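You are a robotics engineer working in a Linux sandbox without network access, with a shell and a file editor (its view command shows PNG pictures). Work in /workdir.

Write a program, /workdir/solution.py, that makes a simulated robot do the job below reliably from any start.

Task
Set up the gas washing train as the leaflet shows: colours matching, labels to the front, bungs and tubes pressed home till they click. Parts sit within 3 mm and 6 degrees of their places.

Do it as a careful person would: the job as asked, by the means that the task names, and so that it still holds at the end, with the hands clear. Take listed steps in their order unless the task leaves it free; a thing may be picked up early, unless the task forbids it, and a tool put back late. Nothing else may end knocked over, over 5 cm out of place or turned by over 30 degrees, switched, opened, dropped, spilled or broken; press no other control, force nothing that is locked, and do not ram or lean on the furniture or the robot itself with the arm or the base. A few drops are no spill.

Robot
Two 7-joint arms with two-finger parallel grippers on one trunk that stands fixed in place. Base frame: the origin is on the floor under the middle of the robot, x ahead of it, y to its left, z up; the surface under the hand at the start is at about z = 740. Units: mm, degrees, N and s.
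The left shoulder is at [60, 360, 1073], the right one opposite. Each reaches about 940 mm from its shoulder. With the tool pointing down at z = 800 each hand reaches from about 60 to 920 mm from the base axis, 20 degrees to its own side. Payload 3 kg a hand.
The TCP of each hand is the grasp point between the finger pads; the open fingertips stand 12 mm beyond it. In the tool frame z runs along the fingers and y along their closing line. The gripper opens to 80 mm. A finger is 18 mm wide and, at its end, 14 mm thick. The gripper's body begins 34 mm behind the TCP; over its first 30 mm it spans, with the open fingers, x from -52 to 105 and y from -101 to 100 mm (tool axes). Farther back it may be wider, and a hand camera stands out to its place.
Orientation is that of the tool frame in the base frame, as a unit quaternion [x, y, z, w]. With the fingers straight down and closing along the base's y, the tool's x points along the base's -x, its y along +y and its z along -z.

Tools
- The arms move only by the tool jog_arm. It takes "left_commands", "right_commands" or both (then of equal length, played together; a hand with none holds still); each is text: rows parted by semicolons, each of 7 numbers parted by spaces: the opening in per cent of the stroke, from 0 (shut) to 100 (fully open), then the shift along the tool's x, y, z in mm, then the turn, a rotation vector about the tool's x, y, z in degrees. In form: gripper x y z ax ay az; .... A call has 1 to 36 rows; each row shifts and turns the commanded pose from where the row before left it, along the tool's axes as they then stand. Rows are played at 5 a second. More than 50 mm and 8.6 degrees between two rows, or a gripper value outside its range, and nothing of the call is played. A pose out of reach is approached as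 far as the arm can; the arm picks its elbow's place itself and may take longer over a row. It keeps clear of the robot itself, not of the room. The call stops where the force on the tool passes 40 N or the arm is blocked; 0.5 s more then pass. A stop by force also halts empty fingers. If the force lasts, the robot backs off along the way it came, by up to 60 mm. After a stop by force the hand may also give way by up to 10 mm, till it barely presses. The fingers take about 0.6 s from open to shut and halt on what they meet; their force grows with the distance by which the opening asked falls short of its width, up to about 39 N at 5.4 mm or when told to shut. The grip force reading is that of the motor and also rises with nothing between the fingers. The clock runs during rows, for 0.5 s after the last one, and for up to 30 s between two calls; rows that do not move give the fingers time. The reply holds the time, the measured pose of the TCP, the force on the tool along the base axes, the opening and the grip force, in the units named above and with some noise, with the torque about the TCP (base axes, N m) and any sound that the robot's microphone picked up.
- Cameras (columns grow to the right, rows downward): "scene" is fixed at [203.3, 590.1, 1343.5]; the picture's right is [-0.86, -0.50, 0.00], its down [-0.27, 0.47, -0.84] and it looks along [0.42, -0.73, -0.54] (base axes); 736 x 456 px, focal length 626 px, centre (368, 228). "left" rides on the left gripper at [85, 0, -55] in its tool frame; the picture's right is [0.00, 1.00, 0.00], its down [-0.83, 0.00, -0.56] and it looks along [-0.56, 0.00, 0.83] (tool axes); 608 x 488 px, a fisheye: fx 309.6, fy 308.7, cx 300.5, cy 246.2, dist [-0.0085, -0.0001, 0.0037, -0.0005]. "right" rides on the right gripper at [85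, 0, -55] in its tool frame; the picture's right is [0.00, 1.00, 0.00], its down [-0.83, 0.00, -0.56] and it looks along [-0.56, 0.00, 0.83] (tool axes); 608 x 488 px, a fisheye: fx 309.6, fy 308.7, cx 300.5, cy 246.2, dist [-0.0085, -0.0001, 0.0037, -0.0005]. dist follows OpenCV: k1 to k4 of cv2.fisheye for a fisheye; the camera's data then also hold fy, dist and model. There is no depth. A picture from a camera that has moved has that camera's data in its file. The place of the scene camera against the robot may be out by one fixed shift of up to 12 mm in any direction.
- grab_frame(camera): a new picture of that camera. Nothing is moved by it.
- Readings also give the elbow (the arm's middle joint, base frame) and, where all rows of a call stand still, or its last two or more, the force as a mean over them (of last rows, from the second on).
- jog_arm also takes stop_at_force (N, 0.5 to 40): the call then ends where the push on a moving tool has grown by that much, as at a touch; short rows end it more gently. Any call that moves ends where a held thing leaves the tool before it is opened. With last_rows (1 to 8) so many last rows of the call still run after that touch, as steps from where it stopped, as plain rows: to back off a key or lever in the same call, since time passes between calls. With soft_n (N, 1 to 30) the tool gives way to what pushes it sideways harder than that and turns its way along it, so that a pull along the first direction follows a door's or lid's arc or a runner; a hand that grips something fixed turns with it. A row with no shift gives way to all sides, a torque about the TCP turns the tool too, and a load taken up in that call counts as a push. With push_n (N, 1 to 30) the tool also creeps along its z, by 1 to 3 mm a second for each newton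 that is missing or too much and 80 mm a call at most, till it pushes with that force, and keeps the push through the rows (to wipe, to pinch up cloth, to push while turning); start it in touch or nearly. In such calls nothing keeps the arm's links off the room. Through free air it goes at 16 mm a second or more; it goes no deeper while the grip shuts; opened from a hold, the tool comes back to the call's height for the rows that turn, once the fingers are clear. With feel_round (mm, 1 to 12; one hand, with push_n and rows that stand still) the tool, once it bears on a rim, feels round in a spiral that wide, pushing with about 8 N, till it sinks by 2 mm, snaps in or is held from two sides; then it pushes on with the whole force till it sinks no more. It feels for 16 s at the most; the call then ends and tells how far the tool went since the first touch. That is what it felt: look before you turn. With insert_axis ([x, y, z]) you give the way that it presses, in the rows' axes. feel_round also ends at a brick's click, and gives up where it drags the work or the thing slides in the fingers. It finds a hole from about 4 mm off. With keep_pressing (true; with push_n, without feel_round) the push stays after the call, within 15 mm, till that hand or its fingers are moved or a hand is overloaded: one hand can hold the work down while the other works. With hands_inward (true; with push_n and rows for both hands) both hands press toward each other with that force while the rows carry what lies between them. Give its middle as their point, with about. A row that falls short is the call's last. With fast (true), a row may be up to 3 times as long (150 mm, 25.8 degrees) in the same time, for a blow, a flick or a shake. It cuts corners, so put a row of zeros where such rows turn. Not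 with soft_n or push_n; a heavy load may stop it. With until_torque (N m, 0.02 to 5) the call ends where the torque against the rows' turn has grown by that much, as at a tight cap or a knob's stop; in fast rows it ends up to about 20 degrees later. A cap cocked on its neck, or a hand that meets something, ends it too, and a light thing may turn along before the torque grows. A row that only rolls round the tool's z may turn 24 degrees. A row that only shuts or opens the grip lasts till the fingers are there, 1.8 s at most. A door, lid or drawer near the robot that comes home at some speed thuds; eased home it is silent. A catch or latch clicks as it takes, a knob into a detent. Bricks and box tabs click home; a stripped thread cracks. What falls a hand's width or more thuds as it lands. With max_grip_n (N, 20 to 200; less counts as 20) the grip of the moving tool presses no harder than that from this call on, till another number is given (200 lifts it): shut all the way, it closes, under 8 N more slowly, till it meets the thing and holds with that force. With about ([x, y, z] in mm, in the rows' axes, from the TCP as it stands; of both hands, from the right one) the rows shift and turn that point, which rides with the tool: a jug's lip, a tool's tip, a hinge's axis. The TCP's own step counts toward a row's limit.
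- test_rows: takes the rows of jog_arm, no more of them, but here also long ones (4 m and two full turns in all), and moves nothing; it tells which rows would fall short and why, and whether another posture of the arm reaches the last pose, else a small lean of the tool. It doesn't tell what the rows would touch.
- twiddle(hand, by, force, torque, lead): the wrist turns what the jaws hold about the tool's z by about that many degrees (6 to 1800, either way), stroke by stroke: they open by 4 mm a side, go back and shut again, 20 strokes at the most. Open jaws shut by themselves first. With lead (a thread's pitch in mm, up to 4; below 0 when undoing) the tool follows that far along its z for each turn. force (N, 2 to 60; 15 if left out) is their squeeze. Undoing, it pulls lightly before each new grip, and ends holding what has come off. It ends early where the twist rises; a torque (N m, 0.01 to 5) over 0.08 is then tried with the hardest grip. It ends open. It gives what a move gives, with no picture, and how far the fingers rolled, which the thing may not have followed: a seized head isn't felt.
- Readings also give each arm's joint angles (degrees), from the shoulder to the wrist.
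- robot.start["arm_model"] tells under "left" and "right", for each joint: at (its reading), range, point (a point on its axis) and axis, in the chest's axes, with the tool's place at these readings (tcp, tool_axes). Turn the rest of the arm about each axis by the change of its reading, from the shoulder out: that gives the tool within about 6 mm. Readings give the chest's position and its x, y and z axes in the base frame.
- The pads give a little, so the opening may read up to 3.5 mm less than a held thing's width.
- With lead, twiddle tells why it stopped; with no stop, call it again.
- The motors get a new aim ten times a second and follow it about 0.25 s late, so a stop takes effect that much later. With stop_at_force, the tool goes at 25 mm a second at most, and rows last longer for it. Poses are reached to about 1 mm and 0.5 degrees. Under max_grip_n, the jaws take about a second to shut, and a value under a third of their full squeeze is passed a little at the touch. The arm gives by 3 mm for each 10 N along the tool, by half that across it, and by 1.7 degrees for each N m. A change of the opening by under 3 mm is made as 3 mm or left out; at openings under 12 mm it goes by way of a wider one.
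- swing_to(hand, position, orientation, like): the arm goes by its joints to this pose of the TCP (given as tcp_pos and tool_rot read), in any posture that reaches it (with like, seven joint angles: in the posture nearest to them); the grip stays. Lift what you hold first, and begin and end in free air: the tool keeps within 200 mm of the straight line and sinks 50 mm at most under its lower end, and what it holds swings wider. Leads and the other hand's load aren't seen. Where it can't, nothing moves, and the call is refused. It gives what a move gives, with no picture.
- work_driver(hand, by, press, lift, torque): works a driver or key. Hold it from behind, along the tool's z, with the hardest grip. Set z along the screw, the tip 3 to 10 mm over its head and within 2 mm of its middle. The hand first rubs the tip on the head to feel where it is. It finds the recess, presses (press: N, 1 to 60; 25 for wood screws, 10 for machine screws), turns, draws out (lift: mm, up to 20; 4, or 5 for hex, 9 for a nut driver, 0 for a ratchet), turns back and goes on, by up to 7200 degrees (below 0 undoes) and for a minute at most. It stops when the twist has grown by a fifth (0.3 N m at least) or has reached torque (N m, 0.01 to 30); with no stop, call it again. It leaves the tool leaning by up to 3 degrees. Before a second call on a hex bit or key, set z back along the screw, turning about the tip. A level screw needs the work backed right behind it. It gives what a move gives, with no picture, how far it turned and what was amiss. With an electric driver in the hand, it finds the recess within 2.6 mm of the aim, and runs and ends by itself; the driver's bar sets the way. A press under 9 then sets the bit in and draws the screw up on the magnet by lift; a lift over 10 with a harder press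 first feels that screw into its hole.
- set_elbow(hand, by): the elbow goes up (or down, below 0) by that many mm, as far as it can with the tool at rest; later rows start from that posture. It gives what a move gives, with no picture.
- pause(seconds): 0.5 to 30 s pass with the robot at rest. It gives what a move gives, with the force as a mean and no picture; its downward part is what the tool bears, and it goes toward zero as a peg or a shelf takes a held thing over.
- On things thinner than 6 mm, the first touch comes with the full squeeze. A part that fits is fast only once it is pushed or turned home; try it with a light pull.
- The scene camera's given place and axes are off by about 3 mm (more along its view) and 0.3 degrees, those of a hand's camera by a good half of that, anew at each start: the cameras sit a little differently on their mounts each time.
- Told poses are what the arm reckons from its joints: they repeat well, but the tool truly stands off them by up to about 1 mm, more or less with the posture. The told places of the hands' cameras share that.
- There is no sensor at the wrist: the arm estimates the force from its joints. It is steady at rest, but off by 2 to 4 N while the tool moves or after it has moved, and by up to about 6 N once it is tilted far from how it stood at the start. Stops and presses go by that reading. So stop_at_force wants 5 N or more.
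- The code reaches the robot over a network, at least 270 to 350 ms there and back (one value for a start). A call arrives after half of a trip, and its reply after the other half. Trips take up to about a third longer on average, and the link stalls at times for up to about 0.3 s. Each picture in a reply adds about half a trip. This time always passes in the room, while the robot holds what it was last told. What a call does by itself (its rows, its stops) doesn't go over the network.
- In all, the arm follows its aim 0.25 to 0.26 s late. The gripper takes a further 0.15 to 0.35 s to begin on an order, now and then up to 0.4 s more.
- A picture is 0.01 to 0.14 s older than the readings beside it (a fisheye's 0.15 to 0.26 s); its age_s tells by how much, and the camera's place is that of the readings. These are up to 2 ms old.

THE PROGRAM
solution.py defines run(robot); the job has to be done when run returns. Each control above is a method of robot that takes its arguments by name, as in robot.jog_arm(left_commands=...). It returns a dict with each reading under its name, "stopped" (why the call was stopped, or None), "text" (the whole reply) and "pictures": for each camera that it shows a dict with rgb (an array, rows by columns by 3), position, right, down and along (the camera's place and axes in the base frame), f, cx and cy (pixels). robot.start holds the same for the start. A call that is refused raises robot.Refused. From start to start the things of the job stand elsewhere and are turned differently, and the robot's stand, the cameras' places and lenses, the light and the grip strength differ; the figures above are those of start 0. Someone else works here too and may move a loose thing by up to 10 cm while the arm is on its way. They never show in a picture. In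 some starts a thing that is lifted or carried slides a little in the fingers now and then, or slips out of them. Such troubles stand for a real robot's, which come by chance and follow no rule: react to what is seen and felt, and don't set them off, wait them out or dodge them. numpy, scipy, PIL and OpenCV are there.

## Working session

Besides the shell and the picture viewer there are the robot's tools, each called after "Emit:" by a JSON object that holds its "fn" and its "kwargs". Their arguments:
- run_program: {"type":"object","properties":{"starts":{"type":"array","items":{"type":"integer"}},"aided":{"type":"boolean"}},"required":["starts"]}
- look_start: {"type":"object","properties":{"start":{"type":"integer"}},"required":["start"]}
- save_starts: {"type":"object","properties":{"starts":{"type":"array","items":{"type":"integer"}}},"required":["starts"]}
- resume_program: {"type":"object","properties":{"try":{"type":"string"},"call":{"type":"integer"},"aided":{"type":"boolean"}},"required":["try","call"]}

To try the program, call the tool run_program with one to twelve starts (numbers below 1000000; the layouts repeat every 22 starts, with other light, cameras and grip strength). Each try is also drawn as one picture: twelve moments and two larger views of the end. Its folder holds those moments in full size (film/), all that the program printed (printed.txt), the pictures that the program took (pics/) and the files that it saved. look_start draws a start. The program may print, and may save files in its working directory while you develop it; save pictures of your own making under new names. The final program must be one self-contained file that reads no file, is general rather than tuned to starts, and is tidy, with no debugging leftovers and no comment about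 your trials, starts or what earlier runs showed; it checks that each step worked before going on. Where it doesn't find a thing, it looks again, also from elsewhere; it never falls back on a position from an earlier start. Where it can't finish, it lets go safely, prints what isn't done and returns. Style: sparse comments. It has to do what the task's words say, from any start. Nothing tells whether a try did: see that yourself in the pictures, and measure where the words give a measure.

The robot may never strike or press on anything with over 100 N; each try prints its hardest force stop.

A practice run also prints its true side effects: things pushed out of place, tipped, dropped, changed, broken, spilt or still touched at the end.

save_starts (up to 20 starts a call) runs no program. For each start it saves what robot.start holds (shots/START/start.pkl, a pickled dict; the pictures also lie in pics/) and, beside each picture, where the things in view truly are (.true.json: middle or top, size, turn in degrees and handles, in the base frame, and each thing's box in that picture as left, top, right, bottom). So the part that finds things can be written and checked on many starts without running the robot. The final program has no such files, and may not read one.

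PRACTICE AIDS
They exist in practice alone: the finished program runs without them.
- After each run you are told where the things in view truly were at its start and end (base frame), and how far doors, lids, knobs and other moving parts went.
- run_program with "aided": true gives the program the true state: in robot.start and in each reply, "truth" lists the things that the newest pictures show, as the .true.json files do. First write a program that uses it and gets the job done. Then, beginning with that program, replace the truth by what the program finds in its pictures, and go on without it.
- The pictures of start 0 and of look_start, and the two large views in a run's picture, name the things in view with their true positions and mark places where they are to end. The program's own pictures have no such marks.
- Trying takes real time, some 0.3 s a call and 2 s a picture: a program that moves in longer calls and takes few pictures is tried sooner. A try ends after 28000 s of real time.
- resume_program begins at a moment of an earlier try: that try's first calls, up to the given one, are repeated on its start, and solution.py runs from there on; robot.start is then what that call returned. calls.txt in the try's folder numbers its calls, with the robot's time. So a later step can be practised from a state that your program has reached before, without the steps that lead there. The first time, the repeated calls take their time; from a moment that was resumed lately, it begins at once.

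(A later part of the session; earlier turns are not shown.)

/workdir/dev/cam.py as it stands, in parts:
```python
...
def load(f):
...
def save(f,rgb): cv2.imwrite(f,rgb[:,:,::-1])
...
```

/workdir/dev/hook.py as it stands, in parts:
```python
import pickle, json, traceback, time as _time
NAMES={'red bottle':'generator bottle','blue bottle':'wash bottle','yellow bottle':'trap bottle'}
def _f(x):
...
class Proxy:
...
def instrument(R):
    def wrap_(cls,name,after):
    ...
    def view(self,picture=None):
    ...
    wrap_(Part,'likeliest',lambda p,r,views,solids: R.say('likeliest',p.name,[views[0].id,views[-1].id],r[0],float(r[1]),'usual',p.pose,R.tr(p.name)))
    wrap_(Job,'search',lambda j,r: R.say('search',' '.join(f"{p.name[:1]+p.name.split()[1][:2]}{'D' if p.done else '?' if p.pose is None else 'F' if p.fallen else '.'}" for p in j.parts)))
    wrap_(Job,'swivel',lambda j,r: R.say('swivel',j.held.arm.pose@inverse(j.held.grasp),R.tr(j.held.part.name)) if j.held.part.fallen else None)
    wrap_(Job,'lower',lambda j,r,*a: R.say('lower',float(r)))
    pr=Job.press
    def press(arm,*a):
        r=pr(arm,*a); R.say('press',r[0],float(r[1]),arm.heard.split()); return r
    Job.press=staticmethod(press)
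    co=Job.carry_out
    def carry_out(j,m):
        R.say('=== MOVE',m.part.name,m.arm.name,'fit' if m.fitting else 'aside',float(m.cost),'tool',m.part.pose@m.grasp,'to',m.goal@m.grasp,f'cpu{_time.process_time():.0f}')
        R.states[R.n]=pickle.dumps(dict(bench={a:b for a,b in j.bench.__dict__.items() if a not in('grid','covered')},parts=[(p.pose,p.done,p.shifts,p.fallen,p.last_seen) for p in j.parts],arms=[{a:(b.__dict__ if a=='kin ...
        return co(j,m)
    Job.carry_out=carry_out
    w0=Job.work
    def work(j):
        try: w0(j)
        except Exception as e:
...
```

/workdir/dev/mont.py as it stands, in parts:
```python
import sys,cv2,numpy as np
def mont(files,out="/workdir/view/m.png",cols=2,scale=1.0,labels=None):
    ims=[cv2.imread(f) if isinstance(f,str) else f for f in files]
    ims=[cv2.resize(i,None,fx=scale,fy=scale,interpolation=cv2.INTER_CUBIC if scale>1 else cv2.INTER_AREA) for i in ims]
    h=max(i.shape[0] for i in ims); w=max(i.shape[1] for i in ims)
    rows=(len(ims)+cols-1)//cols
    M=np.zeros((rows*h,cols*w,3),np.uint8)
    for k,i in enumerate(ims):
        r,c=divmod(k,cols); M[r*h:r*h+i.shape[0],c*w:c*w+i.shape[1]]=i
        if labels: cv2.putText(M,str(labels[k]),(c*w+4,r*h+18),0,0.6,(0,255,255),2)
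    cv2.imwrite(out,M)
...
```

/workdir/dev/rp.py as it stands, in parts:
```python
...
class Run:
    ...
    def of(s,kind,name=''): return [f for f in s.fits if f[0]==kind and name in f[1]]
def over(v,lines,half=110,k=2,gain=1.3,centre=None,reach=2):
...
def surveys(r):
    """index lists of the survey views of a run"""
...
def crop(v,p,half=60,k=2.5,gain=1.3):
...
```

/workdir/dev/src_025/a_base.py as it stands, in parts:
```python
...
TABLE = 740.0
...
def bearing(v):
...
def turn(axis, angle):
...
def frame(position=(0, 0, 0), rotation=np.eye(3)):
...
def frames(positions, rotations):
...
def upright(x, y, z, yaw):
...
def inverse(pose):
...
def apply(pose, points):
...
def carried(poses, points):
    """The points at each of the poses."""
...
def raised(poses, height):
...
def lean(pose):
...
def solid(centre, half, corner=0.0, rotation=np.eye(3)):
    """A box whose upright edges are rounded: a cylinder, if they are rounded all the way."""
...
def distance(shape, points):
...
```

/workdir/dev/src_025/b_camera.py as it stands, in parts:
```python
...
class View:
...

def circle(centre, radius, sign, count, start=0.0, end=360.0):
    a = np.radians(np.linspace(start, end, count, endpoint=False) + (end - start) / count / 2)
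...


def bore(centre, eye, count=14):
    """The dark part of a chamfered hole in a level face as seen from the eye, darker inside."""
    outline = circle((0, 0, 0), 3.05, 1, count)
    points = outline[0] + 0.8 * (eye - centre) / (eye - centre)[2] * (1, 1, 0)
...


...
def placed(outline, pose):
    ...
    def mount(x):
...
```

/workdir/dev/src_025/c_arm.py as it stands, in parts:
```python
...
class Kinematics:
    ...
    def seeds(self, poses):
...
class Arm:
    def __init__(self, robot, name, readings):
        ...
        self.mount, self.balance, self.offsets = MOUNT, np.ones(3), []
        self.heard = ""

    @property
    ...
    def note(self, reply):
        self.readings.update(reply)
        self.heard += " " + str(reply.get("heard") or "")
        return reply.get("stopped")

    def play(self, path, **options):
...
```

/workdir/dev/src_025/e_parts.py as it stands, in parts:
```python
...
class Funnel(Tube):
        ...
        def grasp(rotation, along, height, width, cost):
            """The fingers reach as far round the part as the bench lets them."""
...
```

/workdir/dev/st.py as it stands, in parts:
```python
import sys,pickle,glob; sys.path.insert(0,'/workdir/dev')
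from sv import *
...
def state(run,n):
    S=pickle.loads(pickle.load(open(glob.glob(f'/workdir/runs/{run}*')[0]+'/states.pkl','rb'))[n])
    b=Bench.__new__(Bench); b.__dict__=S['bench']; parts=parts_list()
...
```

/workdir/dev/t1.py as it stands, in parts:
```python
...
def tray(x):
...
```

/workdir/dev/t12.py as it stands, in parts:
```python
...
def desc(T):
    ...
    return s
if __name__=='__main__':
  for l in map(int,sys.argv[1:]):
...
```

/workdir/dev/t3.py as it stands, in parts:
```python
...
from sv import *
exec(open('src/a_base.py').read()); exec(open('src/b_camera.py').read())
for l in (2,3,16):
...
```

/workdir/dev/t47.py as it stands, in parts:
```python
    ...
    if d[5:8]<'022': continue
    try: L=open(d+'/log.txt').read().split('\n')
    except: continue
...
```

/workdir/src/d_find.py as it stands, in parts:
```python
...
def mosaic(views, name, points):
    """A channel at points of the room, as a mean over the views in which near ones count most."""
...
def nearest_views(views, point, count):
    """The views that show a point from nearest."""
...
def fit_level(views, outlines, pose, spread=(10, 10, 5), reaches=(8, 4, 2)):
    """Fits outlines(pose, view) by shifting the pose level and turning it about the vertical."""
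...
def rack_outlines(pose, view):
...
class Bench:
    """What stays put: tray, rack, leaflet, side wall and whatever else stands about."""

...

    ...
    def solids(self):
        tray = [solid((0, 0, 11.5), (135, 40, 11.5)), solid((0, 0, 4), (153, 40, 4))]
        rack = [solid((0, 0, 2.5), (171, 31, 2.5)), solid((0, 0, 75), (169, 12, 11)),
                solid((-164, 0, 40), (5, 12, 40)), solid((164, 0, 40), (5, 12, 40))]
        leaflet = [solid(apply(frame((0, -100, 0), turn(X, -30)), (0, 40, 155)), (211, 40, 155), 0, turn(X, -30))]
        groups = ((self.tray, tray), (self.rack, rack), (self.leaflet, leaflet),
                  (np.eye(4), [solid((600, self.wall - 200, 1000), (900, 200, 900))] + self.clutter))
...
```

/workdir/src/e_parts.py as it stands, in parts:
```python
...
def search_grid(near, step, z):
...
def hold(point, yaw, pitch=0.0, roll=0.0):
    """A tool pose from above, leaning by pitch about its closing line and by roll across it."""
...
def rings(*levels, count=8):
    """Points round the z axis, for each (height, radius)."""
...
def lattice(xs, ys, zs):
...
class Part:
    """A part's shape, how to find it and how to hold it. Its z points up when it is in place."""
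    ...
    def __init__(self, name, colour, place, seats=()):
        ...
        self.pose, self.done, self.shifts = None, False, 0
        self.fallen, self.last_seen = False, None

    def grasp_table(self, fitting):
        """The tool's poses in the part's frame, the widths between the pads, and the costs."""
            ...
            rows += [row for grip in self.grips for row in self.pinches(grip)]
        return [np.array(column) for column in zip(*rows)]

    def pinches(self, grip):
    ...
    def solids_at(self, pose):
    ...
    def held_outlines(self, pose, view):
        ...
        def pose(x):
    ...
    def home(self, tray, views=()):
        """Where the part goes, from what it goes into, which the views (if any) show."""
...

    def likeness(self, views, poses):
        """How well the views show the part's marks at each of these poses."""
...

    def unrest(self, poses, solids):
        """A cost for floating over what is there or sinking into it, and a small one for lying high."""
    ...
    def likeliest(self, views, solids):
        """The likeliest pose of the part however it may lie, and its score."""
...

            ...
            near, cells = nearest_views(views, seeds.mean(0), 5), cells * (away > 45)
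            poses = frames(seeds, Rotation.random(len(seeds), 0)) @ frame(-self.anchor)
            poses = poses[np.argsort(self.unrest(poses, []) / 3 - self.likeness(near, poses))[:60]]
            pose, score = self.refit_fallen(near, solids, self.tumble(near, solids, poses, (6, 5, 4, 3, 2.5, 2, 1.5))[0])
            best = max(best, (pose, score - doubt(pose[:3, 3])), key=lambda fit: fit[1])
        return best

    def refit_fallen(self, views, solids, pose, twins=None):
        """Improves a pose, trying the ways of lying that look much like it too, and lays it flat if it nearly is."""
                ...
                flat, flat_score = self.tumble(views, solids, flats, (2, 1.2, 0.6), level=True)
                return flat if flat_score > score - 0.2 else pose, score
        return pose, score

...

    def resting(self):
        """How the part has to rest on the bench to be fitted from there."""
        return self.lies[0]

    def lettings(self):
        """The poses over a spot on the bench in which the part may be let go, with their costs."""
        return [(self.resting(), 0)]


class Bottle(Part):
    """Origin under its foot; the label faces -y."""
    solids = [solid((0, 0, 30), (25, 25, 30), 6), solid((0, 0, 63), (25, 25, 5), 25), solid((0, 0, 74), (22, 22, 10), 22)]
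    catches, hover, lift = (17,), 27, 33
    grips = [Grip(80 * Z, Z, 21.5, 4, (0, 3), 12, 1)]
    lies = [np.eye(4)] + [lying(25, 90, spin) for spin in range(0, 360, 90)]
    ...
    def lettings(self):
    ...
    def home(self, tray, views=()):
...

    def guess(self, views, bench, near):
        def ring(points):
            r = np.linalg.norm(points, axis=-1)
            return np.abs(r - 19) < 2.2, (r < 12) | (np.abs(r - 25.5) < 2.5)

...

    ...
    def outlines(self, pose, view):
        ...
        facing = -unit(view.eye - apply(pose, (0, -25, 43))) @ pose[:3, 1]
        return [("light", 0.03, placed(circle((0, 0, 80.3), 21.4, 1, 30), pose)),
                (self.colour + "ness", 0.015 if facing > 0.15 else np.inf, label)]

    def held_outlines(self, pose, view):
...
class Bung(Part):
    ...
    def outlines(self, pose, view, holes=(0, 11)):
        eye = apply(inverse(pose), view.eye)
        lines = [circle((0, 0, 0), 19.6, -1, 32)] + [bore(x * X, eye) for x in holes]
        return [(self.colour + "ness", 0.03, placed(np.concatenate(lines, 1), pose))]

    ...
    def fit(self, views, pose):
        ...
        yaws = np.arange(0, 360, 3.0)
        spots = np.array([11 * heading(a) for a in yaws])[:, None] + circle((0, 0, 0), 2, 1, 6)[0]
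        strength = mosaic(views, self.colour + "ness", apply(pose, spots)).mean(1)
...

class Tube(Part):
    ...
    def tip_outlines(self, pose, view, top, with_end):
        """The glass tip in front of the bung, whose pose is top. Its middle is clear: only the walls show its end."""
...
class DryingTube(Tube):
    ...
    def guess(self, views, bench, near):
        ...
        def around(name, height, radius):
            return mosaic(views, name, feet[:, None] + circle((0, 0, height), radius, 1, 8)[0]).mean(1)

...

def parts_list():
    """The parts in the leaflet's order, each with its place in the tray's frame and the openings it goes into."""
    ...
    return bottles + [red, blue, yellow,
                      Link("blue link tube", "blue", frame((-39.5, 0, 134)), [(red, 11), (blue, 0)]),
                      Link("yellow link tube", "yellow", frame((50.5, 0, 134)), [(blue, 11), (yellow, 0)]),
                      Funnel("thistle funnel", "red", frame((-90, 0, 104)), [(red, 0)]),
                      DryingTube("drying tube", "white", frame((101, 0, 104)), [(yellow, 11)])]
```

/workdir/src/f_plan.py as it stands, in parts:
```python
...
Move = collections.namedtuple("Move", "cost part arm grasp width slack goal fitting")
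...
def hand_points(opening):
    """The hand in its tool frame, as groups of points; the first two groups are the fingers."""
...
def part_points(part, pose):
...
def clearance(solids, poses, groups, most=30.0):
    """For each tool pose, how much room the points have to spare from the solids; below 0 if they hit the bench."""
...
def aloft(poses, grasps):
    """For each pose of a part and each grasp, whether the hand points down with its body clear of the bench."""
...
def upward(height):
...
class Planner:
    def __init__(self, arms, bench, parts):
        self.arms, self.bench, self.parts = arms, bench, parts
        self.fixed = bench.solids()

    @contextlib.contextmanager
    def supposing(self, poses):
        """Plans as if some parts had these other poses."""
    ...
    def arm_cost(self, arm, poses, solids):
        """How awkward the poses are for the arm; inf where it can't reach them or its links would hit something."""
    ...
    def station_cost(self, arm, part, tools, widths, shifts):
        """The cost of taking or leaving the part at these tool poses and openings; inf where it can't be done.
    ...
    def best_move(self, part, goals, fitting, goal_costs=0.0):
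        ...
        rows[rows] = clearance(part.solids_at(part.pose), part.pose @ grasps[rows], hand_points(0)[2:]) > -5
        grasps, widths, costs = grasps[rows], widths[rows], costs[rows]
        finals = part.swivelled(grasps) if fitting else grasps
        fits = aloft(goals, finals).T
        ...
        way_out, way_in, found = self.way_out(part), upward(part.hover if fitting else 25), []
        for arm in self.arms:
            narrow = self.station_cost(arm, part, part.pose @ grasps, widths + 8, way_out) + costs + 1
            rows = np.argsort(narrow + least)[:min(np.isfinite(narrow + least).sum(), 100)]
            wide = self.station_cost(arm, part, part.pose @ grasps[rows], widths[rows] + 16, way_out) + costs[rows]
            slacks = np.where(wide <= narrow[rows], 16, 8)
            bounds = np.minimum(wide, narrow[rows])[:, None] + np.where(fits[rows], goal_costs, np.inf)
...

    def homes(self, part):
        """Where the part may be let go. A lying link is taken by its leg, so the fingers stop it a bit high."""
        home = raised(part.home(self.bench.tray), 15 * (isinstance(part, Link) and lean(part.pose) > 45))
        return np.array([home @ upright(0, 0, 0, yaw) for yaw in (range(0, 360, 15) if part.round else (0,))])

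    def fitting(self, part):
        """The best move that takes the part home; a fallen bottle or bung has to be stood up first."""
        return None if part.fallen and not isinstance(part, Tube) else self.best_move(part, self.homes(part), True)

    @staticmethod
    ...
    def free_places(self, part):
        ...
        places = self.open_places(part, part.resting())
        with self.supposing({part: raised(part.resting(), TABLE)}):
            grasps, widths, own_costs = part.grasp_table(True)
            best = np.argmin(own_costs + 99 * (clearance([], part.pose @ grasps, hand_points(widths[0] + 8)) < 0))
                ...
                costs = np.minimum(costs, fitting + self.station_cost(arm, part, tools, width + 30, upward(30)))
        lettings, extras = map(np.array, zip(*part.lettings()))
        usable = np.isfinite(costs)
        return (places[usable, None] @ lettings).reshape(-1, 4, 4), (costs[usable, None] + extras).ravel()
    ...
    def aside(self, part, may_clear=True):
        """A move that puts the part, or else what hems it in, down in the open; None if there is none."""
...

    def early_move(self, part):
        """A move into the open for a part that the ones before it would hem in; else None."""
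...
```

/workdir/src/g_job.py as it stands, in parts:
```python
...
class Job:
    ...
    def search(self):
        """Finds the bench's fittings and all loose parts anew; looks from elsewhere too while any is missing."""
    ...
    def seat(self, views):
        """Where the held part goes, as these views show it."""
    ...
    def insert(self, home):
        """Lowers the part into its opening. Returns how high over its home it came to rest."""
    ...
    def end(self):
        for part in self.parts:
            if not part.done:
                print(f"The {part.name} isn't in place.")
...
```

```bash
cd /workdir && python3 - <<'P'
s=open('src/b_camera.py').read()
old=s[s.index("def circle("):s.index("def bore(")]
s=s.replace(old,'''def circle(centre, radius, sign, count, eye=X):
    """A level circle whose points keep their places toward the eye, however the circle's frame is turned."""
    a = np.radians(bearing(np.subtract(eye, centre)) + (np.arange(count) + 0.5) * 360 / count)
    radial = np.stack([np.cos(a), np.sin(a), 0 * a], 1)
    return np.stack([np.asarray(centre) + radius * radial, np.cross(Z, radial), sign * radial])


''')
s=s.replace("outline = circle((0, 0, 0), 3.05, 1, count)","outline = circle((0, 0, 0), 3.05, 1, count, eye - centre)")
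open('src/b_camera.py','w').write(s)
s=open('src/e_parts.py').read()
s=s.replace("placed(circle((0, 0, 80.3), 21.4, 1, 30), pose))","placed(circle((0, 0, 80.3), 21.4, 1, 30, apply(inverse(pose), view.eye)), pose))")
s=s.replace("lines = [circle((0, 0, 0), 19.6, -1, 32)]","lines = [circle((0, 0, 0), 19.6, -1, 32, eye)]")
s=s.replace("+ circle((0, 0, 0), 2, 1, 6)[0]","+ rings((0, 2), count=6)")
s=s.replace("feet[:, None] + circle((0, 0, height), radius, 1, 8)[0]","feet[:, None] + rings((height, radius))")
open('src/e_parts.py','w').write(s)
s=open('src/b_camera.py').read()
s=s.replace("count, eye=X):","count, eye):")
open('src/b_camera.py','w').write(s)
s=open('dev/hook.py').read()
old=s[s.index("        R.states[R.n]=pickle.dumps"):s.index("        return co(j,m)")]
s=s.replace(old,"        save(j)\n")
s=s.replace("    co=Job.carry_out\n","    def save(j):\n"+old+"    wrap_(Job,'search',lambda j,r: save(j))\n    co=Job.carry_out\n")
open('dev/hook.py','w').write(s)
P
cat > dev/re.py.tmp <<'P'
P
rm dev/re.py.tmp
cat > dev/again.py <<'P'
import sys,os,time; sys.path.insert(0,'/workdir/dev')
from rp import *
from st import state
from t12 import desc
def again(run,name,k=0,fresh=False):
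    """planner after the k-th search that follows the drop of this part, replayed from the recorded survey"""
    d=glob.glob(f'/workdir/runs/{run}*')[0]; f=f"/workdir/dev/cache/a{run}{name.replace(' ','')}{k}.pkl"
    L=open(d+'/log.txt').read().split('\n'); i=[i for i,l in enumerate(L) if l.split(' ',1)[-1].startswith('DROP '+name)][0]; n=int(L[i].split()[0][1:])
    S=pickle.load(open(d+'/states.pkl','rb')); r=Run(run); sv=[s for s in surveys(r) if r.V[s[0]]['pic']['n']>n][k]
    P=state(run,max(m for m in S if m<=r.V[sv[0]]['pic']['n'])); part=[p for p in P.parts if p.name==name][0]
    if fresh or not os.path.exists(f):
        j=Job.__new__(Job); j.arms,j.parts,j.bench=P.arms,P.parts,P.bench; j.survey=lambda inward:[r.view(i) for i in sv]
        part.last_seen=np.array([float(x) for x in L[i].split('[')[1].split()[:3]]); j.search()
        pickle.dump(({a:b for a,b in j.bench.__dict__.items() if a not in('grid','covered')},[(p.pose,p.fallen) for p in P.parts]),open(f,'wb'))
    P.bench.__dict__,ps=pickle.load(open(f,'rb')); P.fixed=P.bench.solids()
    for p,(q,fl) in zip(P.parts,ps): p.pose,p.fallen=q,fl
    P.run,P.sv=r,sv
    return P,part
def clr(so,tools,w,groups=slice(None)):
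    o=np.zeros(len(tools))
    for x in set(w): o[w==x]=clearance(so,tools[w==x],hand_points(x+8)[groups])
    return o
def why(P,part):
    g,w,c=part.grasp_table(False); rows=np.flatnonzero(aloft(part.pose[None],g)[0]); tools=part.pose@g[rows]; w=w[rows]; so=P.solids(None,part)
    f=clr(so,tools,w,slice(0,2)); tools,w=tools[f>0],w[f>0]; b=clr(so,tools,w,slice(2,None)); o=f'aloft {len(rows)} fingers {len(tools)}'
    top=np.argsort(-b)[:1500]
    for arm in P.arms:
        ok=np.isfinite(P.arm_cost(arm,tools[top],so)); o+=f' {arm.name} '+(f'{b[top][ok].max():.1f} {desc(tools[top][ok][0])} n{(b[top][ok]>-4.5).sum()}' if ok.any() else 'none')
    return o
CASES=[('027_start84','drying tube'),('027_start91','blue bottle'),('027_start93','blue link tube'),('027_start105','thistle funnel')]
if __name__=='__main__':
    ims=[]
    for run,name in CASES:
        P,part=again(run,name); print(run,name,part.pose[:3,3].round(),f'b{bearing(part.pose[:,2]):.0f} l{lean(part.pose):.0f}','tray',P.bench.tray[:2,3].round(),'rack',P.bench.rack[:2,3].round(),'leaf',P.bench.leaflet[:2,3].round(),why(P,part),flush=True)
        c=apply(part.pose,part.anchor); ims.append(crop(nearest_views([P.run.view(i) for i in P.sv],c,1)[0],c,150,1.2))
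    sheet=np.vstack([np.hstack(ims[:2]),np.hstack(ims[2:])]); cv2.imwrite('/workdir/view/m.png',sheet)
P
export OMP_NUM_THREADS=1 OPENBLAS_NUM_THREADS=1; timeout 570 python3 dev/again.py
```

```text
027_start84 drying tube [684.  99. 749.] b-123 l83 tray [584.  59.] rack [757.  80.] leaf [927.  99.] aloft 4923 fingers 2069 left 1.1 13/18 n5 right 1.1 13/18 n4
027_start91 blue bottle [744. 158. 827.] b-134 l157 tray [635.  60.] rack [811. 131.] leaf [969.  87.] aloft 162 fingers 156 left 2.1 24/7 n5 right -4.8 24/14 n0
027_start93 blue link tube [756. 274. 746.] b21 l88 tray [684.  10.] rack [879.  30.] leaf [1080.   63.] aloft 286 fingers 286 left 30.0 -69/0 n256 right none
027_start105 thistle funnel [702.  92. 750.] b-75 l85 tray [635.  59.] rack [786.  62.] leaf [1029.   57.] aloft 3286 fingers 2490 left -8.0 -112/16 n0 right -8.0 -68/11 n0
```

View /workdir/view/m.png

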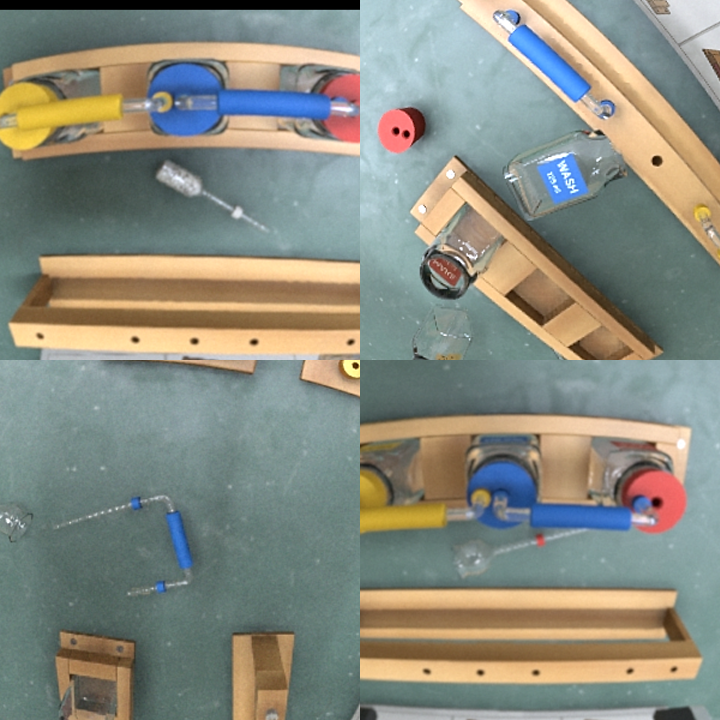

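```bash
cd /workdir
./lg 026_start83 427 498 150 | grep -E "^#" | sed -E 's/ drying tube//' | grep -v -E "swivel|locate" | cut -c1-110 | awk 'NR<8 || /lower/ || (/home/ && ++k%2==0)' | head -20;  ./lg 027_start91 278 330 150 | grep -E "^#" | sed -E 's/ drying tube//' | cut -c1-110 | head -10
```

```text
#427 === MOVE left fit 5.83 tool [568.0 310.0 755.5 y180.0 l135.0] to [639.4 -34.8 902.0 y-119.8 l135.0] cpu21
#453 held 2 [-0.5,-0.0,-0.2,1.5,-0.4,-1.3] tip [-1.1,-3.1,0.1] 0.42
#453 home [634.4 -40.3 844.0 y-89.8 l0.0] vs tray [0.3,0.7]
#455 held 1 [0.3,0.0,0.1,-2.3,1.8,1.5] tip [2.5,4.2,-1.6] 0.41
#455 held 1 [2.5,-0.0,2.3,1.0,-1.5,0.1] tip [0.7,-1.1,3.9] 0.83
#455 home [634.7 -40.8 844.0 y-89.8 l0.0] vs tray [0.6,0.1]
#457 held 1 [0.2,0.0,0.3,-0.4,-0.4,-0.6] tip [-0.3,-0.1,0.7] 0.84
#460 lower 30.69
#461 lower 30.39
#468 home [634.4 -40.5 844.0 y-89.8 l0.0] vs tray [0.3,0.4]
#473 lower 30.87
#474 lower 30.87
#481 home [634.3 -40.5 844.0 y-89.8 l0.0] vs tray [0.2,0.5]
#486 lower 1.62
#278 === MOVE left fit 0.00 tool [804.0 277.6 885.0 y2.3 l180.0] to [634.5 -42.0 903.0 y-29.9 l180.0] cpu243
#282 refit 2 [803.9 277.9 826.0 y-87.7 l0.0] 0.79 0.92 T[804,277,848] y-87 l0
#286 refit 3 [803.7 277.9 826.0 y-87.7 l0.0] 0.82 0.92 T[804,277,848] y-87 l0
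#296 held 2 [-0.2,0.0,-0.1,-0.5,-3.5,-0.0] tip [-5.7,0.8,-0.2] 0.60
#296 home [635.2 -40.7 844.0 y-89.9 l0.0] vs tray [0.4,0.1]
#298 held 1 [0.1,-0.0,0.0,0.2,2.7,0.0] tip [4.3,-0.4,0.2] 0.57
#298 held 1 [0.1,0.0,0.0,-0.0,0.8,-0.0] tip [1.3,0.0,0.0] 0.59
#298 home [635.0 -40.6 844.0 y-89.9 l0.0] vs tray [0.2,0.2]
#300 held 1 [-0.2,0.0,-0.0,0.2,-2.7,0.0] tip [-4.3,-0.3,-0.1] 0.47
#300 held 1 [0.0,-0.0,-0.0,-0.0,0.4,0.0] tip [0.6,0.0,0.0] 0.48
```

```bash
cd /workdir && cat > dev/t48.py <<'P'
import sys; sys.path.insert(0,'/workdir/dev')
from rp import *
ims=[]
for run,k in (('026_start83',2),('027_start105',2),('027_start86',2),('027_start91',2)):
    r=Run(run); f=r.of('held','drying')[k]; p=r.parts['drying tube']; v=r.view(f[2][0]); vt=r.view(f[2][0],True); pose=inverse(f[4][0])
    top=v.mount@inverse(v.pose)@f[5][0][1]
    L=p.held_outlines(pose,vt)+p.tip_outlines(pose,vt,top,True)
    ims.append(over(vt,L,half=60,k=3.2))
cv2.imwrite('/workdir/view/m.png',np.vstack([np.hstack(ims[:2]),np.hstack(ims[2:])]))
P
python3 dev/t48.py
```

```text
(no output)
```

View /workdir/view/m.png

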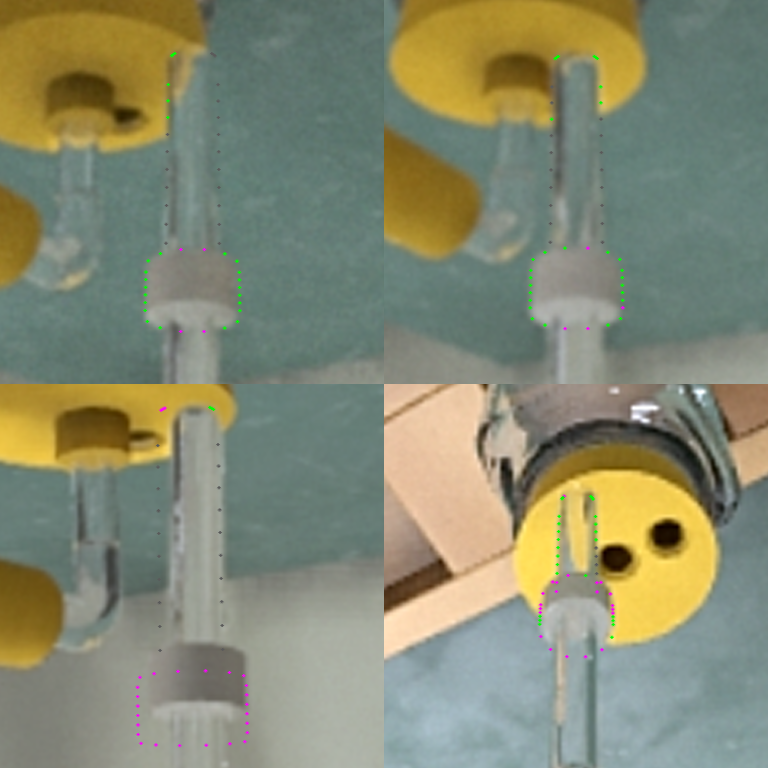

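```bash
cd /workdir && python3 - <<'P'
s=open('src/e_parts.py').read()
s=s.replace('''            poses = frames(seeds, Rotation.random(len(seeds), 0)) @ frame(-self.anchor)
''','''            poses = frames(seeds, Rotation.random(len(seeds), 0)) @ frame(-self.anchor)
            flats = np.array([upright(0, 0, TABLE, yaw) @ lie for yaw in range(0, 360, 7) for lie in self.lies])
            flats = np.resize(flats, poses.shape)
            flats[:, :2, 3] += (np.roll(seeds, 1, 0) - flats[:, :3] @ np.r_[self.anchor, 1])[:, :2]
            poses = np.vstack([poses, flats])
''')
s=s.replace("return flat if flat_score > score - 0.2 else pose, score\n        return pose, score","return flat if flat_score > score - 0.2 else pose, score\n        return pose, score - 0.08")
s=s.replace('''    def resting(self):
        return max(self.lies''','''    def turned(self, home, yaws):
        return np.array([home @ frame(self.tip, turn(Z, yaw)) @ frame(-np.array(self.tip)) for yaw in yaws])

    def find(self, views, bench, near=None):
        """It may hang in its seat, turned any way."""
        if all(seat.done for seat, _ in self.seats):
            turned = self.turned(self.home(bench.tray), (0,) if self.round else range(0, 360, 3))
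            poses = np.vstack([raised(turned, height) for height in range(1, 34, 4)])
            scores = self.likeness(nearest_views(views, turned[0, :3, 3], 5), poses)
            self.dbg = scores.max(), poses[scores.argmax()]
            if scores.max() > 0.6:
                return poses[scores.argmax()]
        return super().find(views, bench, near)

    def resting(self):
        return max(self.lies''')
open('src/e_parts.py','w').write(s)
P
cat > dev/t49.py <<'P'
import sys; sys.path.insert(0,'/workdir/dev')
from again import *
P,part=again('027_start91','blue bottle'); vs=[P.run.view(i) for i in P.sv]; so=P.solids(None,part); part.last_seen=np.array([748,136,767.])
pose,sc=part.likeliest(vs,so); print('91',apply(pose,part.anchor).round(),lean(pose).round(),sc)
for run in ('027_start87','027_start94','027_start84','027_start105','027_start93','027_start88','027_start86'):
    r=Run(run); S=pickle.load(open(r.dir+'/states.pkl','rb')); SV=surveys(r)
    for sv in ([SV[-1],SV[3]] if run[-2:]=='87' else SV[-1:]):
        P=state(run,max(m for m in S if m<=r.V[sv[0]]['pic']['n'])); vs=[r.view(i) for i in sv]; o=run[4:]; T={}
        for v in vs: T.update(v.truth)
        for p in P.parts[6:]:
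            p.dbg=None; Part.find=lambda *a: None; p.find(vs,P.bench); t=T.get(p.name)
            if p.dbg: o+=f" | {p.name[:2]} {p.dbg[0]:.2f} z{p.dbg[1][2,3]-p.place[2,3]-740:.0f} y{bearing(p.dbg[1][:,0]):.0f} "+(f"T{t['centre'][2]:.0f}" if t else '')
        print(o,flush=True)
P
export OMP_NUM_THREADS=1 OPENBLAS_NUM_THREADS=1; timeout 570 python3 dev/t49.py
```

```text
Traceback (most recent call last):
  File "/workdir/dev/t49.py", line 4, in <module>
    pose,sc=part.likeliest(vs,so); print('91',apply(pose,part.anchor).round(),lean(pose).round(),sc)
                                                                              ^^^^^^^^^^^^^^^^
AttributeError: 'float' object has no attribute 'round'
```

```bash
cd /workdir && sed -i 's/lean(pose).round()/round(lean(pose))/' dev/t49.py; export OMP_NUM_THREADS=1 OPENBLAS_NUM_THREADS=1; timeout 570 python3 dev/t49.py
```

```text
91 [733. 147. 788.] 157 0.5170395660400391
start87 | bl 0.70 z1 y-90 T823 | ye 0.86 z17 y-140 T840 | th 0.26 z1 y-90 T844 | dr 0.08 z33 y-90 T848
start87 | bl 0.74 z1 y-90 T823 | ye 0.31 z1 y-16 T745 | th 0.10 z1 y-90 T749 | dr 0.09 z33 y-90 T848
start94 | bl 0.72 z1 y-88 T822 | ye 0.33 z1 y-18 T745 | th 0.21 z5 y-90 T844 | dr 0.42 z21 y-90 T866
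start84 | bl 0.60 z1 y-88 T823 | ye 0.60 z1 y-90 T823 | th 0.20 z5 y-90 T844 | dr 0.02 z1 y-90 T749
start105 | bl 0.67 z1 y-91 T823 | ye 0.72 z1 y-89 T823 | th 0.05 z1 y-90 T750 | dr 0.43 z1 y-90 T866
start93 | bl 0.36 z1 y-24 T745 | ye 0.82 z1 y-91 T823 | th 0.21 z5 y-90 T844 | dr 0.43 z5 y-90 T866
start88 | bl 0.31 z1 y14 T745 | ye 0.37 z5 y-2 T805 | th 0.04 z9 y-90 T750 | dr 0.06 z29 y-90 T848
start86 | bl 0.75 z1 y-89 T823 | ye 0.83 z1 y-91 T823 | th 0.13 z1 y-90 T752 | dr 0.01 z29 y-90 T751
```

```bash
cd /workdir && cat > dev/t50.py <<'P'
import sys; sys.path.insert(0,'/workdir/dev')
from again import *
P,part=again('027_start91','blue bottle'); vs=[P.run.view(i) for i in P.sv]; so=P.solids(None,part); c=np.array([748,136,767.])
near=nearest_views(vs,c,5); print('clutter',[(x[0][:2,3].round().tolist(),x[1].round().tolist()) for x in P.bench.clutter if abs(x[0][1,3])<350])
ps=np.array([frame(c)@upright(0,0,0,y)@frame((0,0,0),l[:3,:3])@frame(-42*Z) for y in range(0,360,5) for l in part.lies[1:]])
sc=part.likeness(near,ps); p=ps[sc.argmax()]; print(sc.max(),part.unrest(p[None],so),bearing(p[:,2]))
print([round(float(w*mosaic(near,n or part.colour,apply(p,pts)).mean()),2) for n,w,pts in part.marks])
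q,s=part.refit_fallen(near,so,p); print(apply(q,part.anchor).round(),lean(q),s)
p=part.pose; print([round(float(w*mosaic(near,n or part.colour,apply(p,pts)).mean()),2) for n,w,pts in part.marks])
P
python3 dev/t50.py
```

```text
clutter [([975.0, -326.0], [50.0, 27.0, 45.0])]
1.1037196 [0.1] 160.0
[0.67, -0.41, 0.58, 0.16, -0.0, 0.11]
[748. 135. 765.] 89.99999999999999 1.0191036115774563
[0.62, -0.44, 0.49, 0.14, -0.16, 0.07]
```

```bash
cd /workdir && python3 - <<'P'
s=open('src/e_parts.py').read()
old=s[s.index("            poses = frames(seeds, Rotation.random"):s.index("            poses = poses[np.argsort(self.unrest")]
s=s.replace(old,'''            yaws = Rotation.from_rotvec(np.arange(len(seeds))[:, None] * Z)
            flats = frames(0 * seeds + TABLE * Z, yaws) @ np.resize(self.lies, (len(seeds), 4, 4))
            strays = np.random.default_rng(0).uniform(-1.3, 1.3, seeds.shape) * self.depths[0]
            flats[:, :2, 3] += (seeds + strays - carried(flats, self.anchor[None])[:, 0])[:, :2]
            poses = np.vstack([frames(seeds, Rotation.random(len(seeds), 0)) @ frame(-self.anchor), flats])
''')
old=s[s.index("    def find(self, views, bench, near=None):\n        \"\"\"It may hang"):s.index("    def resting(self):\n        return max(self.lies")]
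s=s.replace(old,"")
s=s.replace('''    def turned(self, home, yaws):
        return np.array([home @ frame(self.tip, turn(Z, yaw)) @ frame(-np.array(self.tip)) for yaw in yaws])

''','')
s=s.replace('''    def likeness(self, views, poses):''','''    def turned(self, pose, yaws):
        """The pose turned about the part's tip."""
        return np.array([pose @ frame(self.tip, turn(Z, yaw)) @ frame(-np.array(self.tip)) for yaw in yaws])

    def likeness(self, views, poses):''')
s=s.replace('''    def guess(self, views, bench, near):
        grid = search_grid(near, 2.0, TABLE + 116)
''','''    def homes(self, home):
        """A fallen link is first hung into its seat by the long leg alone, and then taken anew by its sleeve."""
        return raised(self.turned(home, range(0, 360, 20)), 37) if self.fallen else home[None]

    def guess(self, views, bench, near):
        if all(seat.done for seat, _ in self.seats):
            hanging = self.turned(self.home(bench.tray), range(0, 360, 3))
            hanging = np.vstack([raised(hanging, height) for height in range(1, 34, 4)])
            scores = self.likeness(nearest_views(views, hanging[0, :3, 3], 5), hanging)
            if scores.max() > 0.5:
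                return hanging[scores.argmax()]
        grid = search_grid(near, 2.0, TABLE + 116)
''')
s=s.replace('''    def turned(self, pose, yaws):''','''    def homes(self, home):
        """The poses in which the part may be let go."""
        return self.turned(home, range(0, 360, 15) if self.round else (0,))

    def turned(self, pose, yaws):''')
# let a fallen part go as it lies, if it can't be laid flat
s=s.replace('''        """The poses over a spot on the bench in which the part may be let go, with their costs."""
        return [(self.resting(), 0)]
''','''        """The poses over a spot on the bench in which the part may be let go, with their costs."""
        return [(self.resting(), 0)]

    def as_it_is(self):
        """The part's pose, brought down over a spot on the bench."""
        pose = frame(rotation=self.pose[:3, :3]) @ frame(-self.anchor)
        points = np.vstack(part_points(self, pose))
        return raised(pose, (points[:, 3] - 1.5 - points[:, 2]).max())
''')
s=s.replace("        self.fallen, self.last_seen = False, None\n","        self.fallen, self.last_seen, self.failures = False, None, []\n")
s=s.replace('''        return [np.array(column) for column in zip(*rows)]
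''','''        return [np.array(column) for column in zip(*rows)]
''')
open('src/e_parts.py','w').write(s)

s=open('src/f_plan.py').read()
old=s[s.index("    def homes(self, part):"):s.index("    def fitting(self, part):")]
s=s.replace(old,'''    def homes(self, part):
        """The poses in which the part may be let go in its seat, with room for the part itself."""
        homes = part.homes(part.home(self.bench.tray))
        if len(homes) == 1 or part.round:
            return homes
        solids = self.solids(None, part, *(p for seat, _ in part.seats[-1:] for p in (seat, seat.seats[0][0])))
        return homes[clearance(solids, raised(homes, -30), part_points(part, np.eye(4))) > 2]

''')
s=s.replace('''        for arm in self.arms:
            narrow = self.station_cost(arm, part, part.pose @ grasps, widths + 8, way_out) + costs + 1
''','''        for arm in self.arms:
            costs = own_costs + sum(2 * (np.einsum("nij,ij->n", grasps[:, :3, :3], move.grasp[:3, :3]) > 2.9)
                                    for move in part.failures if move.arm is arm)
            narrow = self.station_cost(arm, part, part.pose @ grasps, widths + 8, way_out) + costs + 1
''')
s=s.replace("        grasps, widths, costs = grasps[rows], widths[rows], costs[rows]\n","        grasps, widths, own_costs = grasps[rows], widths[rows], costs[rows]\n")
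s=s.replace('''        with self.supposing({part: raised(part.resting(), TABLE)}):
            grasps, widths, own_costs = part.grasp_table(True)''','''        with self.supposing({part: raised(part.resting(), TABLE)}):
            grasps, widths, own_costs = part.grasp_table(True)''')
s=s.replace('''        lettings, extras = map(np.array, zip(*part.lettings()))
''','''        lettings, extras = map(np.array, zip(*part.lettings(), *[(part.as_it_is(), 12)] * part.fallen))
''')
open('src/f_plan.py','w').write(s)
P
sed -i 's/^for run in .*/for run in ():/' dev/t49.py; export OMP_NUM_THREADS=1 OPENBLAS_NUM_THREADS=1; timeout 570 python3 dev/t49.py; (python3 -u dev/t45.py bottle bung link drying > /tmp/t45.txt 2>&1 &)
```

```text
91 [748. 135. 765.] 90 1.0392874140131303
```

```bash
cd /workdir && W=3000 ./ov 022 023 024 025 026 027 | grep -oE "\|[0-9]+ [by]li [-0-9 ]+P[TF]" | sed -E 's/^\|[0-9]+ [by]li //' | awk '{print $(NF-1), $NF}' | sort | uniq -c | sort -k2 -n | tr '\n' ';'; echo; W=3000 ./ov 023 024 025 026 027 | grep -oE "\|[0-9]+ [rby]bu [-0-9 ]+P[TF]" | sed -E 's/^\|[0-9]+ [rby]bu //' | sort | uniq -c | tr -s ' ' | tr '\n' ';'; echo; grep -l pop runs/02[2-7]*/log.txt; cat /tmp/t45.txt | cut -c1-120
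```

```text
      1 -1 PT;      3 -0 PT;      4 0 PT;      1 1 PF;     43 1 PT;      7 2 PT;      2 29 PF;
 2 -0 PT; 2 -2 PF; 5 0 PT; 84 1 PT; 1 10 1 PT; 4 11 1 PT; 2 11 2 PT; 1 12 12 2 PT; 1 16 16 16 16 16 16 16 5 PT; 2 2 PT; 1 3 PT;
runs/027_start85/log.txt
runs/027_start88/log.txt
runs/027_start94/log.txt
66 blue bott z782 l0 d[0, 0, 0] l0 y-0 lk0.78 => same
```

```bash
cd /workdir && for s in 85 94; do grep -E "pop|MOVE" runs/027_start$s/log.txt | grep -B1 pop | sed -E 's/ q\[[^]]*\]//; s/ tool .*//; s/stopped in row.*changed/STOP/' | cut -c1-150 | head -4; done; n=$(grep -m1 pop runs/027_start85/log.txt | cut -d' ' -f1); ./lg 027_start85 $((n-6)) $((n+2)) 120;  n=$(grep -m1 pop runs/027_start88/log.txt | cut -d' ' -f1); ./lg 027_start88 $((n-2)) $((n+1)) 120
```

```text
#565 === MOVE yellow link tube right fit 0.00
604 t1218.2 jog r  p[589.7, -92.4, 917.6] w0.0 F[1.1, -10.2, 24.3]  pop
#610 press False 916.30 ['pop']
#637 press True 891.80 ['pop', 'snap,', 'snap']
#362 === MOVE yellow link tube left fit 3.87
407 t865.6 jog l  p[664.8, 277.2, 841.5] w19.3 F[1.8, 0.9, 2.5]  pop
--
#770 === MOVE yellow link tube left fit 4.19
598 jog r  p[587.8,-91.0,919.8] w0.0 F[-2.4,-3.6,13.8]  
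599 jog r  p[588.1,-91.3,919.6] w0.0 F[-2.2,-3.4,15.4]  
600 jog r  p[587.8,-91.3,919.5] w0.0 F[-2.5,-4.7,17.3]  
601 jog r  p[588.3,-91.3,919.3] w0.0 F[-2.8,-7.5,20.1]  
602 jog r  p[589.3,-91.5,919.1] w0.0 F[-1.8,-6.4,22.3]  
603 jog r  p[589.4,-91.8,919.0] w0.0 F[-0.8,-5.5,23.9]  
604 jog r  p[589.7,-92.4,917.6] w0.0 F[1.1,-10.2,24.3]  pop
605 jog r  p[589.4,-92.6,917.1] w0.0 F[-0.6,-9.4,26.0]  
606 jog r  p[590.4,-93.1,916.8] w0.0 F[-1.8,-11.2,27.6]  
456 jog r  p[635.0,-91.2,919.0] w0.0 F[-1.5,-6.3,18.7]  
457 jog r  p[635.2,-91.4,918.8] w0.0 F[-1.6,-6.6,20.4]  
458 jog r  p[636.4,-93.4,917.8] w0.0 F[-1.7,-10.0,20.3]  pop
459 jog r  p[636.9,-93.8,917.4] w0.0 F[-1.7,-9.8,22.0]  
```

```bash
cd /workdir && Q=1 ./lg 027_start94 396 409 110; grep -E "pop|snap" runs/027_start94/log.txt | sed -E 's/ q\[[^]]*\]//' | tail -n +9 | grep -v "^#" | cut -c1-90; grep -E "^407" runs/027_start94/calls.txt | cut -c1-200
```

```text
396 jog l stop=14 p[654.0,-21.9,965.6] w8.4 F[-1.6,-1.6,2.3] q[26,68,8,24,7,112,-148]  
397 jog l  p[666.6,39.2,949.8] w8.4 F[-0.6,0.0,0.8] q[26,58,2,43,0,107,-133]  
398 jog l  p[678.5,99.3,932.4] w8.4 F[-0.5,-0.4,0.8] q[29,55,-5,52,-6,103,-116]  
399 jog l  p[691.4,161.0,916.0] w8.4 F[2.2,-0.6,1.4] q[31,55,-13,58,-12,100,-98]  
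400 jog l  p[704.3,221.5,899.6] w8.4 F[0.6,-0.7,3.0] q[35,56,-22,64,-17,94,-80]  
401 jog l  p[716.5,281.9,882.8] w8.4 F[1.6,0.4,2.7] q[38,59,-29,69,-22,89,-60]  
402 swi l  p[717.4,282.2,882.6] w8.4 F[0.0,-0.1,1.7] q[21,56,-2,67,-42,96,-51]  
403 jog l  p[659.8,298.1,878.3] w8.4 F[2.3,0.0,2.2] q[23,45,-3,88,-44,90,-39]  
404 jog l stop=8 p[659.4,298.7,788.8] w8.4 F[0.5,-0.5,2.6] q[22,55,-3,84,-43,86,-35]  
405 jog l stop=8 p[661.4,298.3,778.8] w8.4 F[3.2,3.5,1.6] q[22,56,-3,82,-43,85,-35] STOP7 force
406 jog l  p[660.0,298.5,778.7] w19.3 F[3.2,1.4,3.7] q[22,56,-3,82,-43,85,-35]  
407 jog l  p[664.8,277.2,841.5] w19.3 F[1.8,0.9,2.5] q[24,51,-3,82,-42,90,-38]  pop
408 jog l  p[664.9,277.2,841.4] w29.4 F[1.8,1.0,2.2] q[24,51,-3,82,-42,90,-38]  
409 jog l stop=14 p[671.1,256.3,903.8] w29.4 F[1.2,-0.5,3.3] q[25,47,-3,80,-42,96,-41]  
407 t865.6 jog l  p[664.8, 277.2, 841.5] w19.3 F[1.8, 0.9, 2.5]  pop
487 t1043.6 jog l stop=8 p[666.1, 296.4, 776.2] w8.4 F[-0.2, 1.9, 2.4] stopped in row 12 (
812 t1760.1 jog l stop=8 p[671.2, 299.5, 781.4] w8.6 F[3.4, 1.1, 1.1] stopped in row 6 (le
814 t1764.5 jog l  p[674.5, 278.5, 844.0] w19.5 F[0.7, -2.2, 2.3]  snap
1130 t2441.2 jog r  p[634.4, 148.5, 907.0] w28.8 F[-0.8, -1.6, 13.9]  snap
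1165 t2510.1 jog l  p[636.4, -40.7, 903.8] w17.0 F[-2.0, 1.9, 15.5]  snap
407 865.6 s jog_arm
```

```bash
cd /workdir && python3 - <<'P'
s=open('src/d_find.py').read()
old=s[s.index("        rack = [solid((0, 0, 2.5)"):s.index("        leaflet = [solid(apply")]
s=s.replace(old,"")
s=s.replace("((self.tray, tray), (self.rack, rack), (self.leaflet, leaflet),","((self.tray, tray), (self.leaflet, leaflet),")
s=s.replace('"""What stays put: tray, rack, leaflet, side wall and whatever else stands about."""','"""What is no part of the train: tray, rack, leaflet, side wall and whatever else stands about."""')
open('src/d_find.py','w').write(s)

s=open('src/e_parts.py').read()
s=s.replace('''def parts_list():''','''class Rack(Part):
    """The tubing rack, which may be slid out of the way for a while. Origin under its middle."""
    solids = [solid((0, 0, 2.5), (171, 31, 2.5)), solid((0, 0, 75), (169, 12, 11)),
              solid((-164, 0, 40), (5, 12, 40)), solid((164, 0, 40), (5, 12, 40))]
    anchor, lift = 86 * Z, 0

    def __init__(self, pose):
        super().__init__("tubing rack", "wood", None)
        self.pose = pose

    def grasps(self, fitting):
        for x, yaw, pitch in itertools.product(range(-150, 151, 15), (0, 180), (0, -15, 15, -30, 30)):
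            yield hold((x, 0, 82), yaw, pitch), 24, abs(x) / 100 + abs(pitch) / 12

    def outlines(self, pose, view):
        return rack_outlines(pose, view)

    def refit(self, views, bench):
        return fit_level(views, self.outlines, self.pose, (2, 2, 1), (4, 2))[0], 1.0


def parts_list():''')
open('src/e_parts.py','w').write(s)

s=open('src/f_plan.py').read()
s=s.replace("        self.fixed = bench.solids()\n","        self.fixed, self.rack = bench.solids(), Rack(bench.rack)\n")
s=s.replace('''        for part in self.parts:
            if part.pose is not None and part not in without:''','''        for part in self.parts + [self.rack]:
            if part.pose is not None and part not in without:''')
s=s.replace('''    def early_move(self, part):''','''    def in_rack(self):
        tubes = [p for p in self.parts if isinstance(p, Tube) and p.pose is not None and lean(p.pose) < 15]
        return [p for p in tubes if distance(self.rack.solids_at(self.rack.pose)[1], apply(p.pose, p.tip)) < 70 and not p.done]

    def slide(self, goal, *ignored):
        """The best move that slides the rack straight to the goal, or None."""
        rack, riders = self.rack, self.in_rack()
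        grasps, widths, costs = rack.grasp_table(False)
        path = np.array([frame((goal - rack.pose)[:3, 3] * share) for share in np.linspace(0, 1, 25)])
        load = [rings((z, 0)) for z in ()] + [group for p in riders for group in part_points(p, p.pose)]
        load += [np.c_[apply(rack.pose, lattice(range(-170, 171, 17), (-y, y), (z,))), np.zeros(42)] for y, z in ((31, 4), (12, 80))]
        solids, moves = self.solids(None, rack, *riders, *ignored), []
        if clearance(solids, path, load)[1:].min() < min(3, clearance(solids, path[:1], load)[0] - 1):
            return None
        for arm in self.arms:
            total = costs + self.station_cost(arm, rack, rack.pose @ grasps, 40, upward(0))
            with self.supposing({p: None for p in riders}):
                for shift in path[3::3]:
                    total += self.station_cost(arm, rack, shift @ rack.pose @ grasps, 36, upward(0)) / 8
            moves.append(Move(total.min(), rack, arm, grasps[total.argmin()], widths[0], 16, goal, False))
        return min((move for move in moves if np.isfinite(move.cost)), key=lambda move: move.cost, default=None)

    def make_way(self, part):
        """The shortest slide of the rack after which the part can be picked up, or None."""
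        shifts = itertools.product((0, 80, -80, 150, -150, 220, -220, 290, -290, 360), (0, 20, 40))
        for along, back in list(shifts)[1:]:
            shift = frame(self.rack.pose[:3, :3] @ (along, back, 0))
            move = self.slide(shift @ self.rack.pose, part)
            with self.supposing({p: shift @ p.pose for p in self.in_rack() + [self.rack]}):
                if move and self.aside(part, False):
                    return move
        return None

    def early_move(self, part):''')
s=s.replace("[rings((z, 0)) for z in ()] + ","")
open('src/f_plan.py','w').write(s)

s=open('src/c_arm.py').read()
s=s.replace('''        self.heard = ""\n''','''        self.heard, self.popped = "", False\n''')
s=s.replace('''        self.heard += " " + str(reply.get("heard") or "")\n''','''        self.heard += " " + str(reply.get("heard") or "")\n        self.popped |= "pop" in self.heard\n''')
open('src/c_arm.py','w').write(s)
P
grep -n "def check_grasp" -A18 src/g_job.py | head -5; cat /tmp/t45.txt | cut -c1-110 | awk '{print}' | grep -v "same"
```

```text
170:    def check_grasp(self, views, more=lambda pose, view: [], adopt=True):
171-        """Measures how the part sits in the fingers. A measure that isn't adopted only helps with the part's turn."""
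172-        held, views = self.held, [view.moved(self.held.arm.mount) for view in views]
173-        grasp, share = held.part.fit_held(views, held.grasp, more)
174-        if share < 0.4 and isinstance(held.part, Tube):
```

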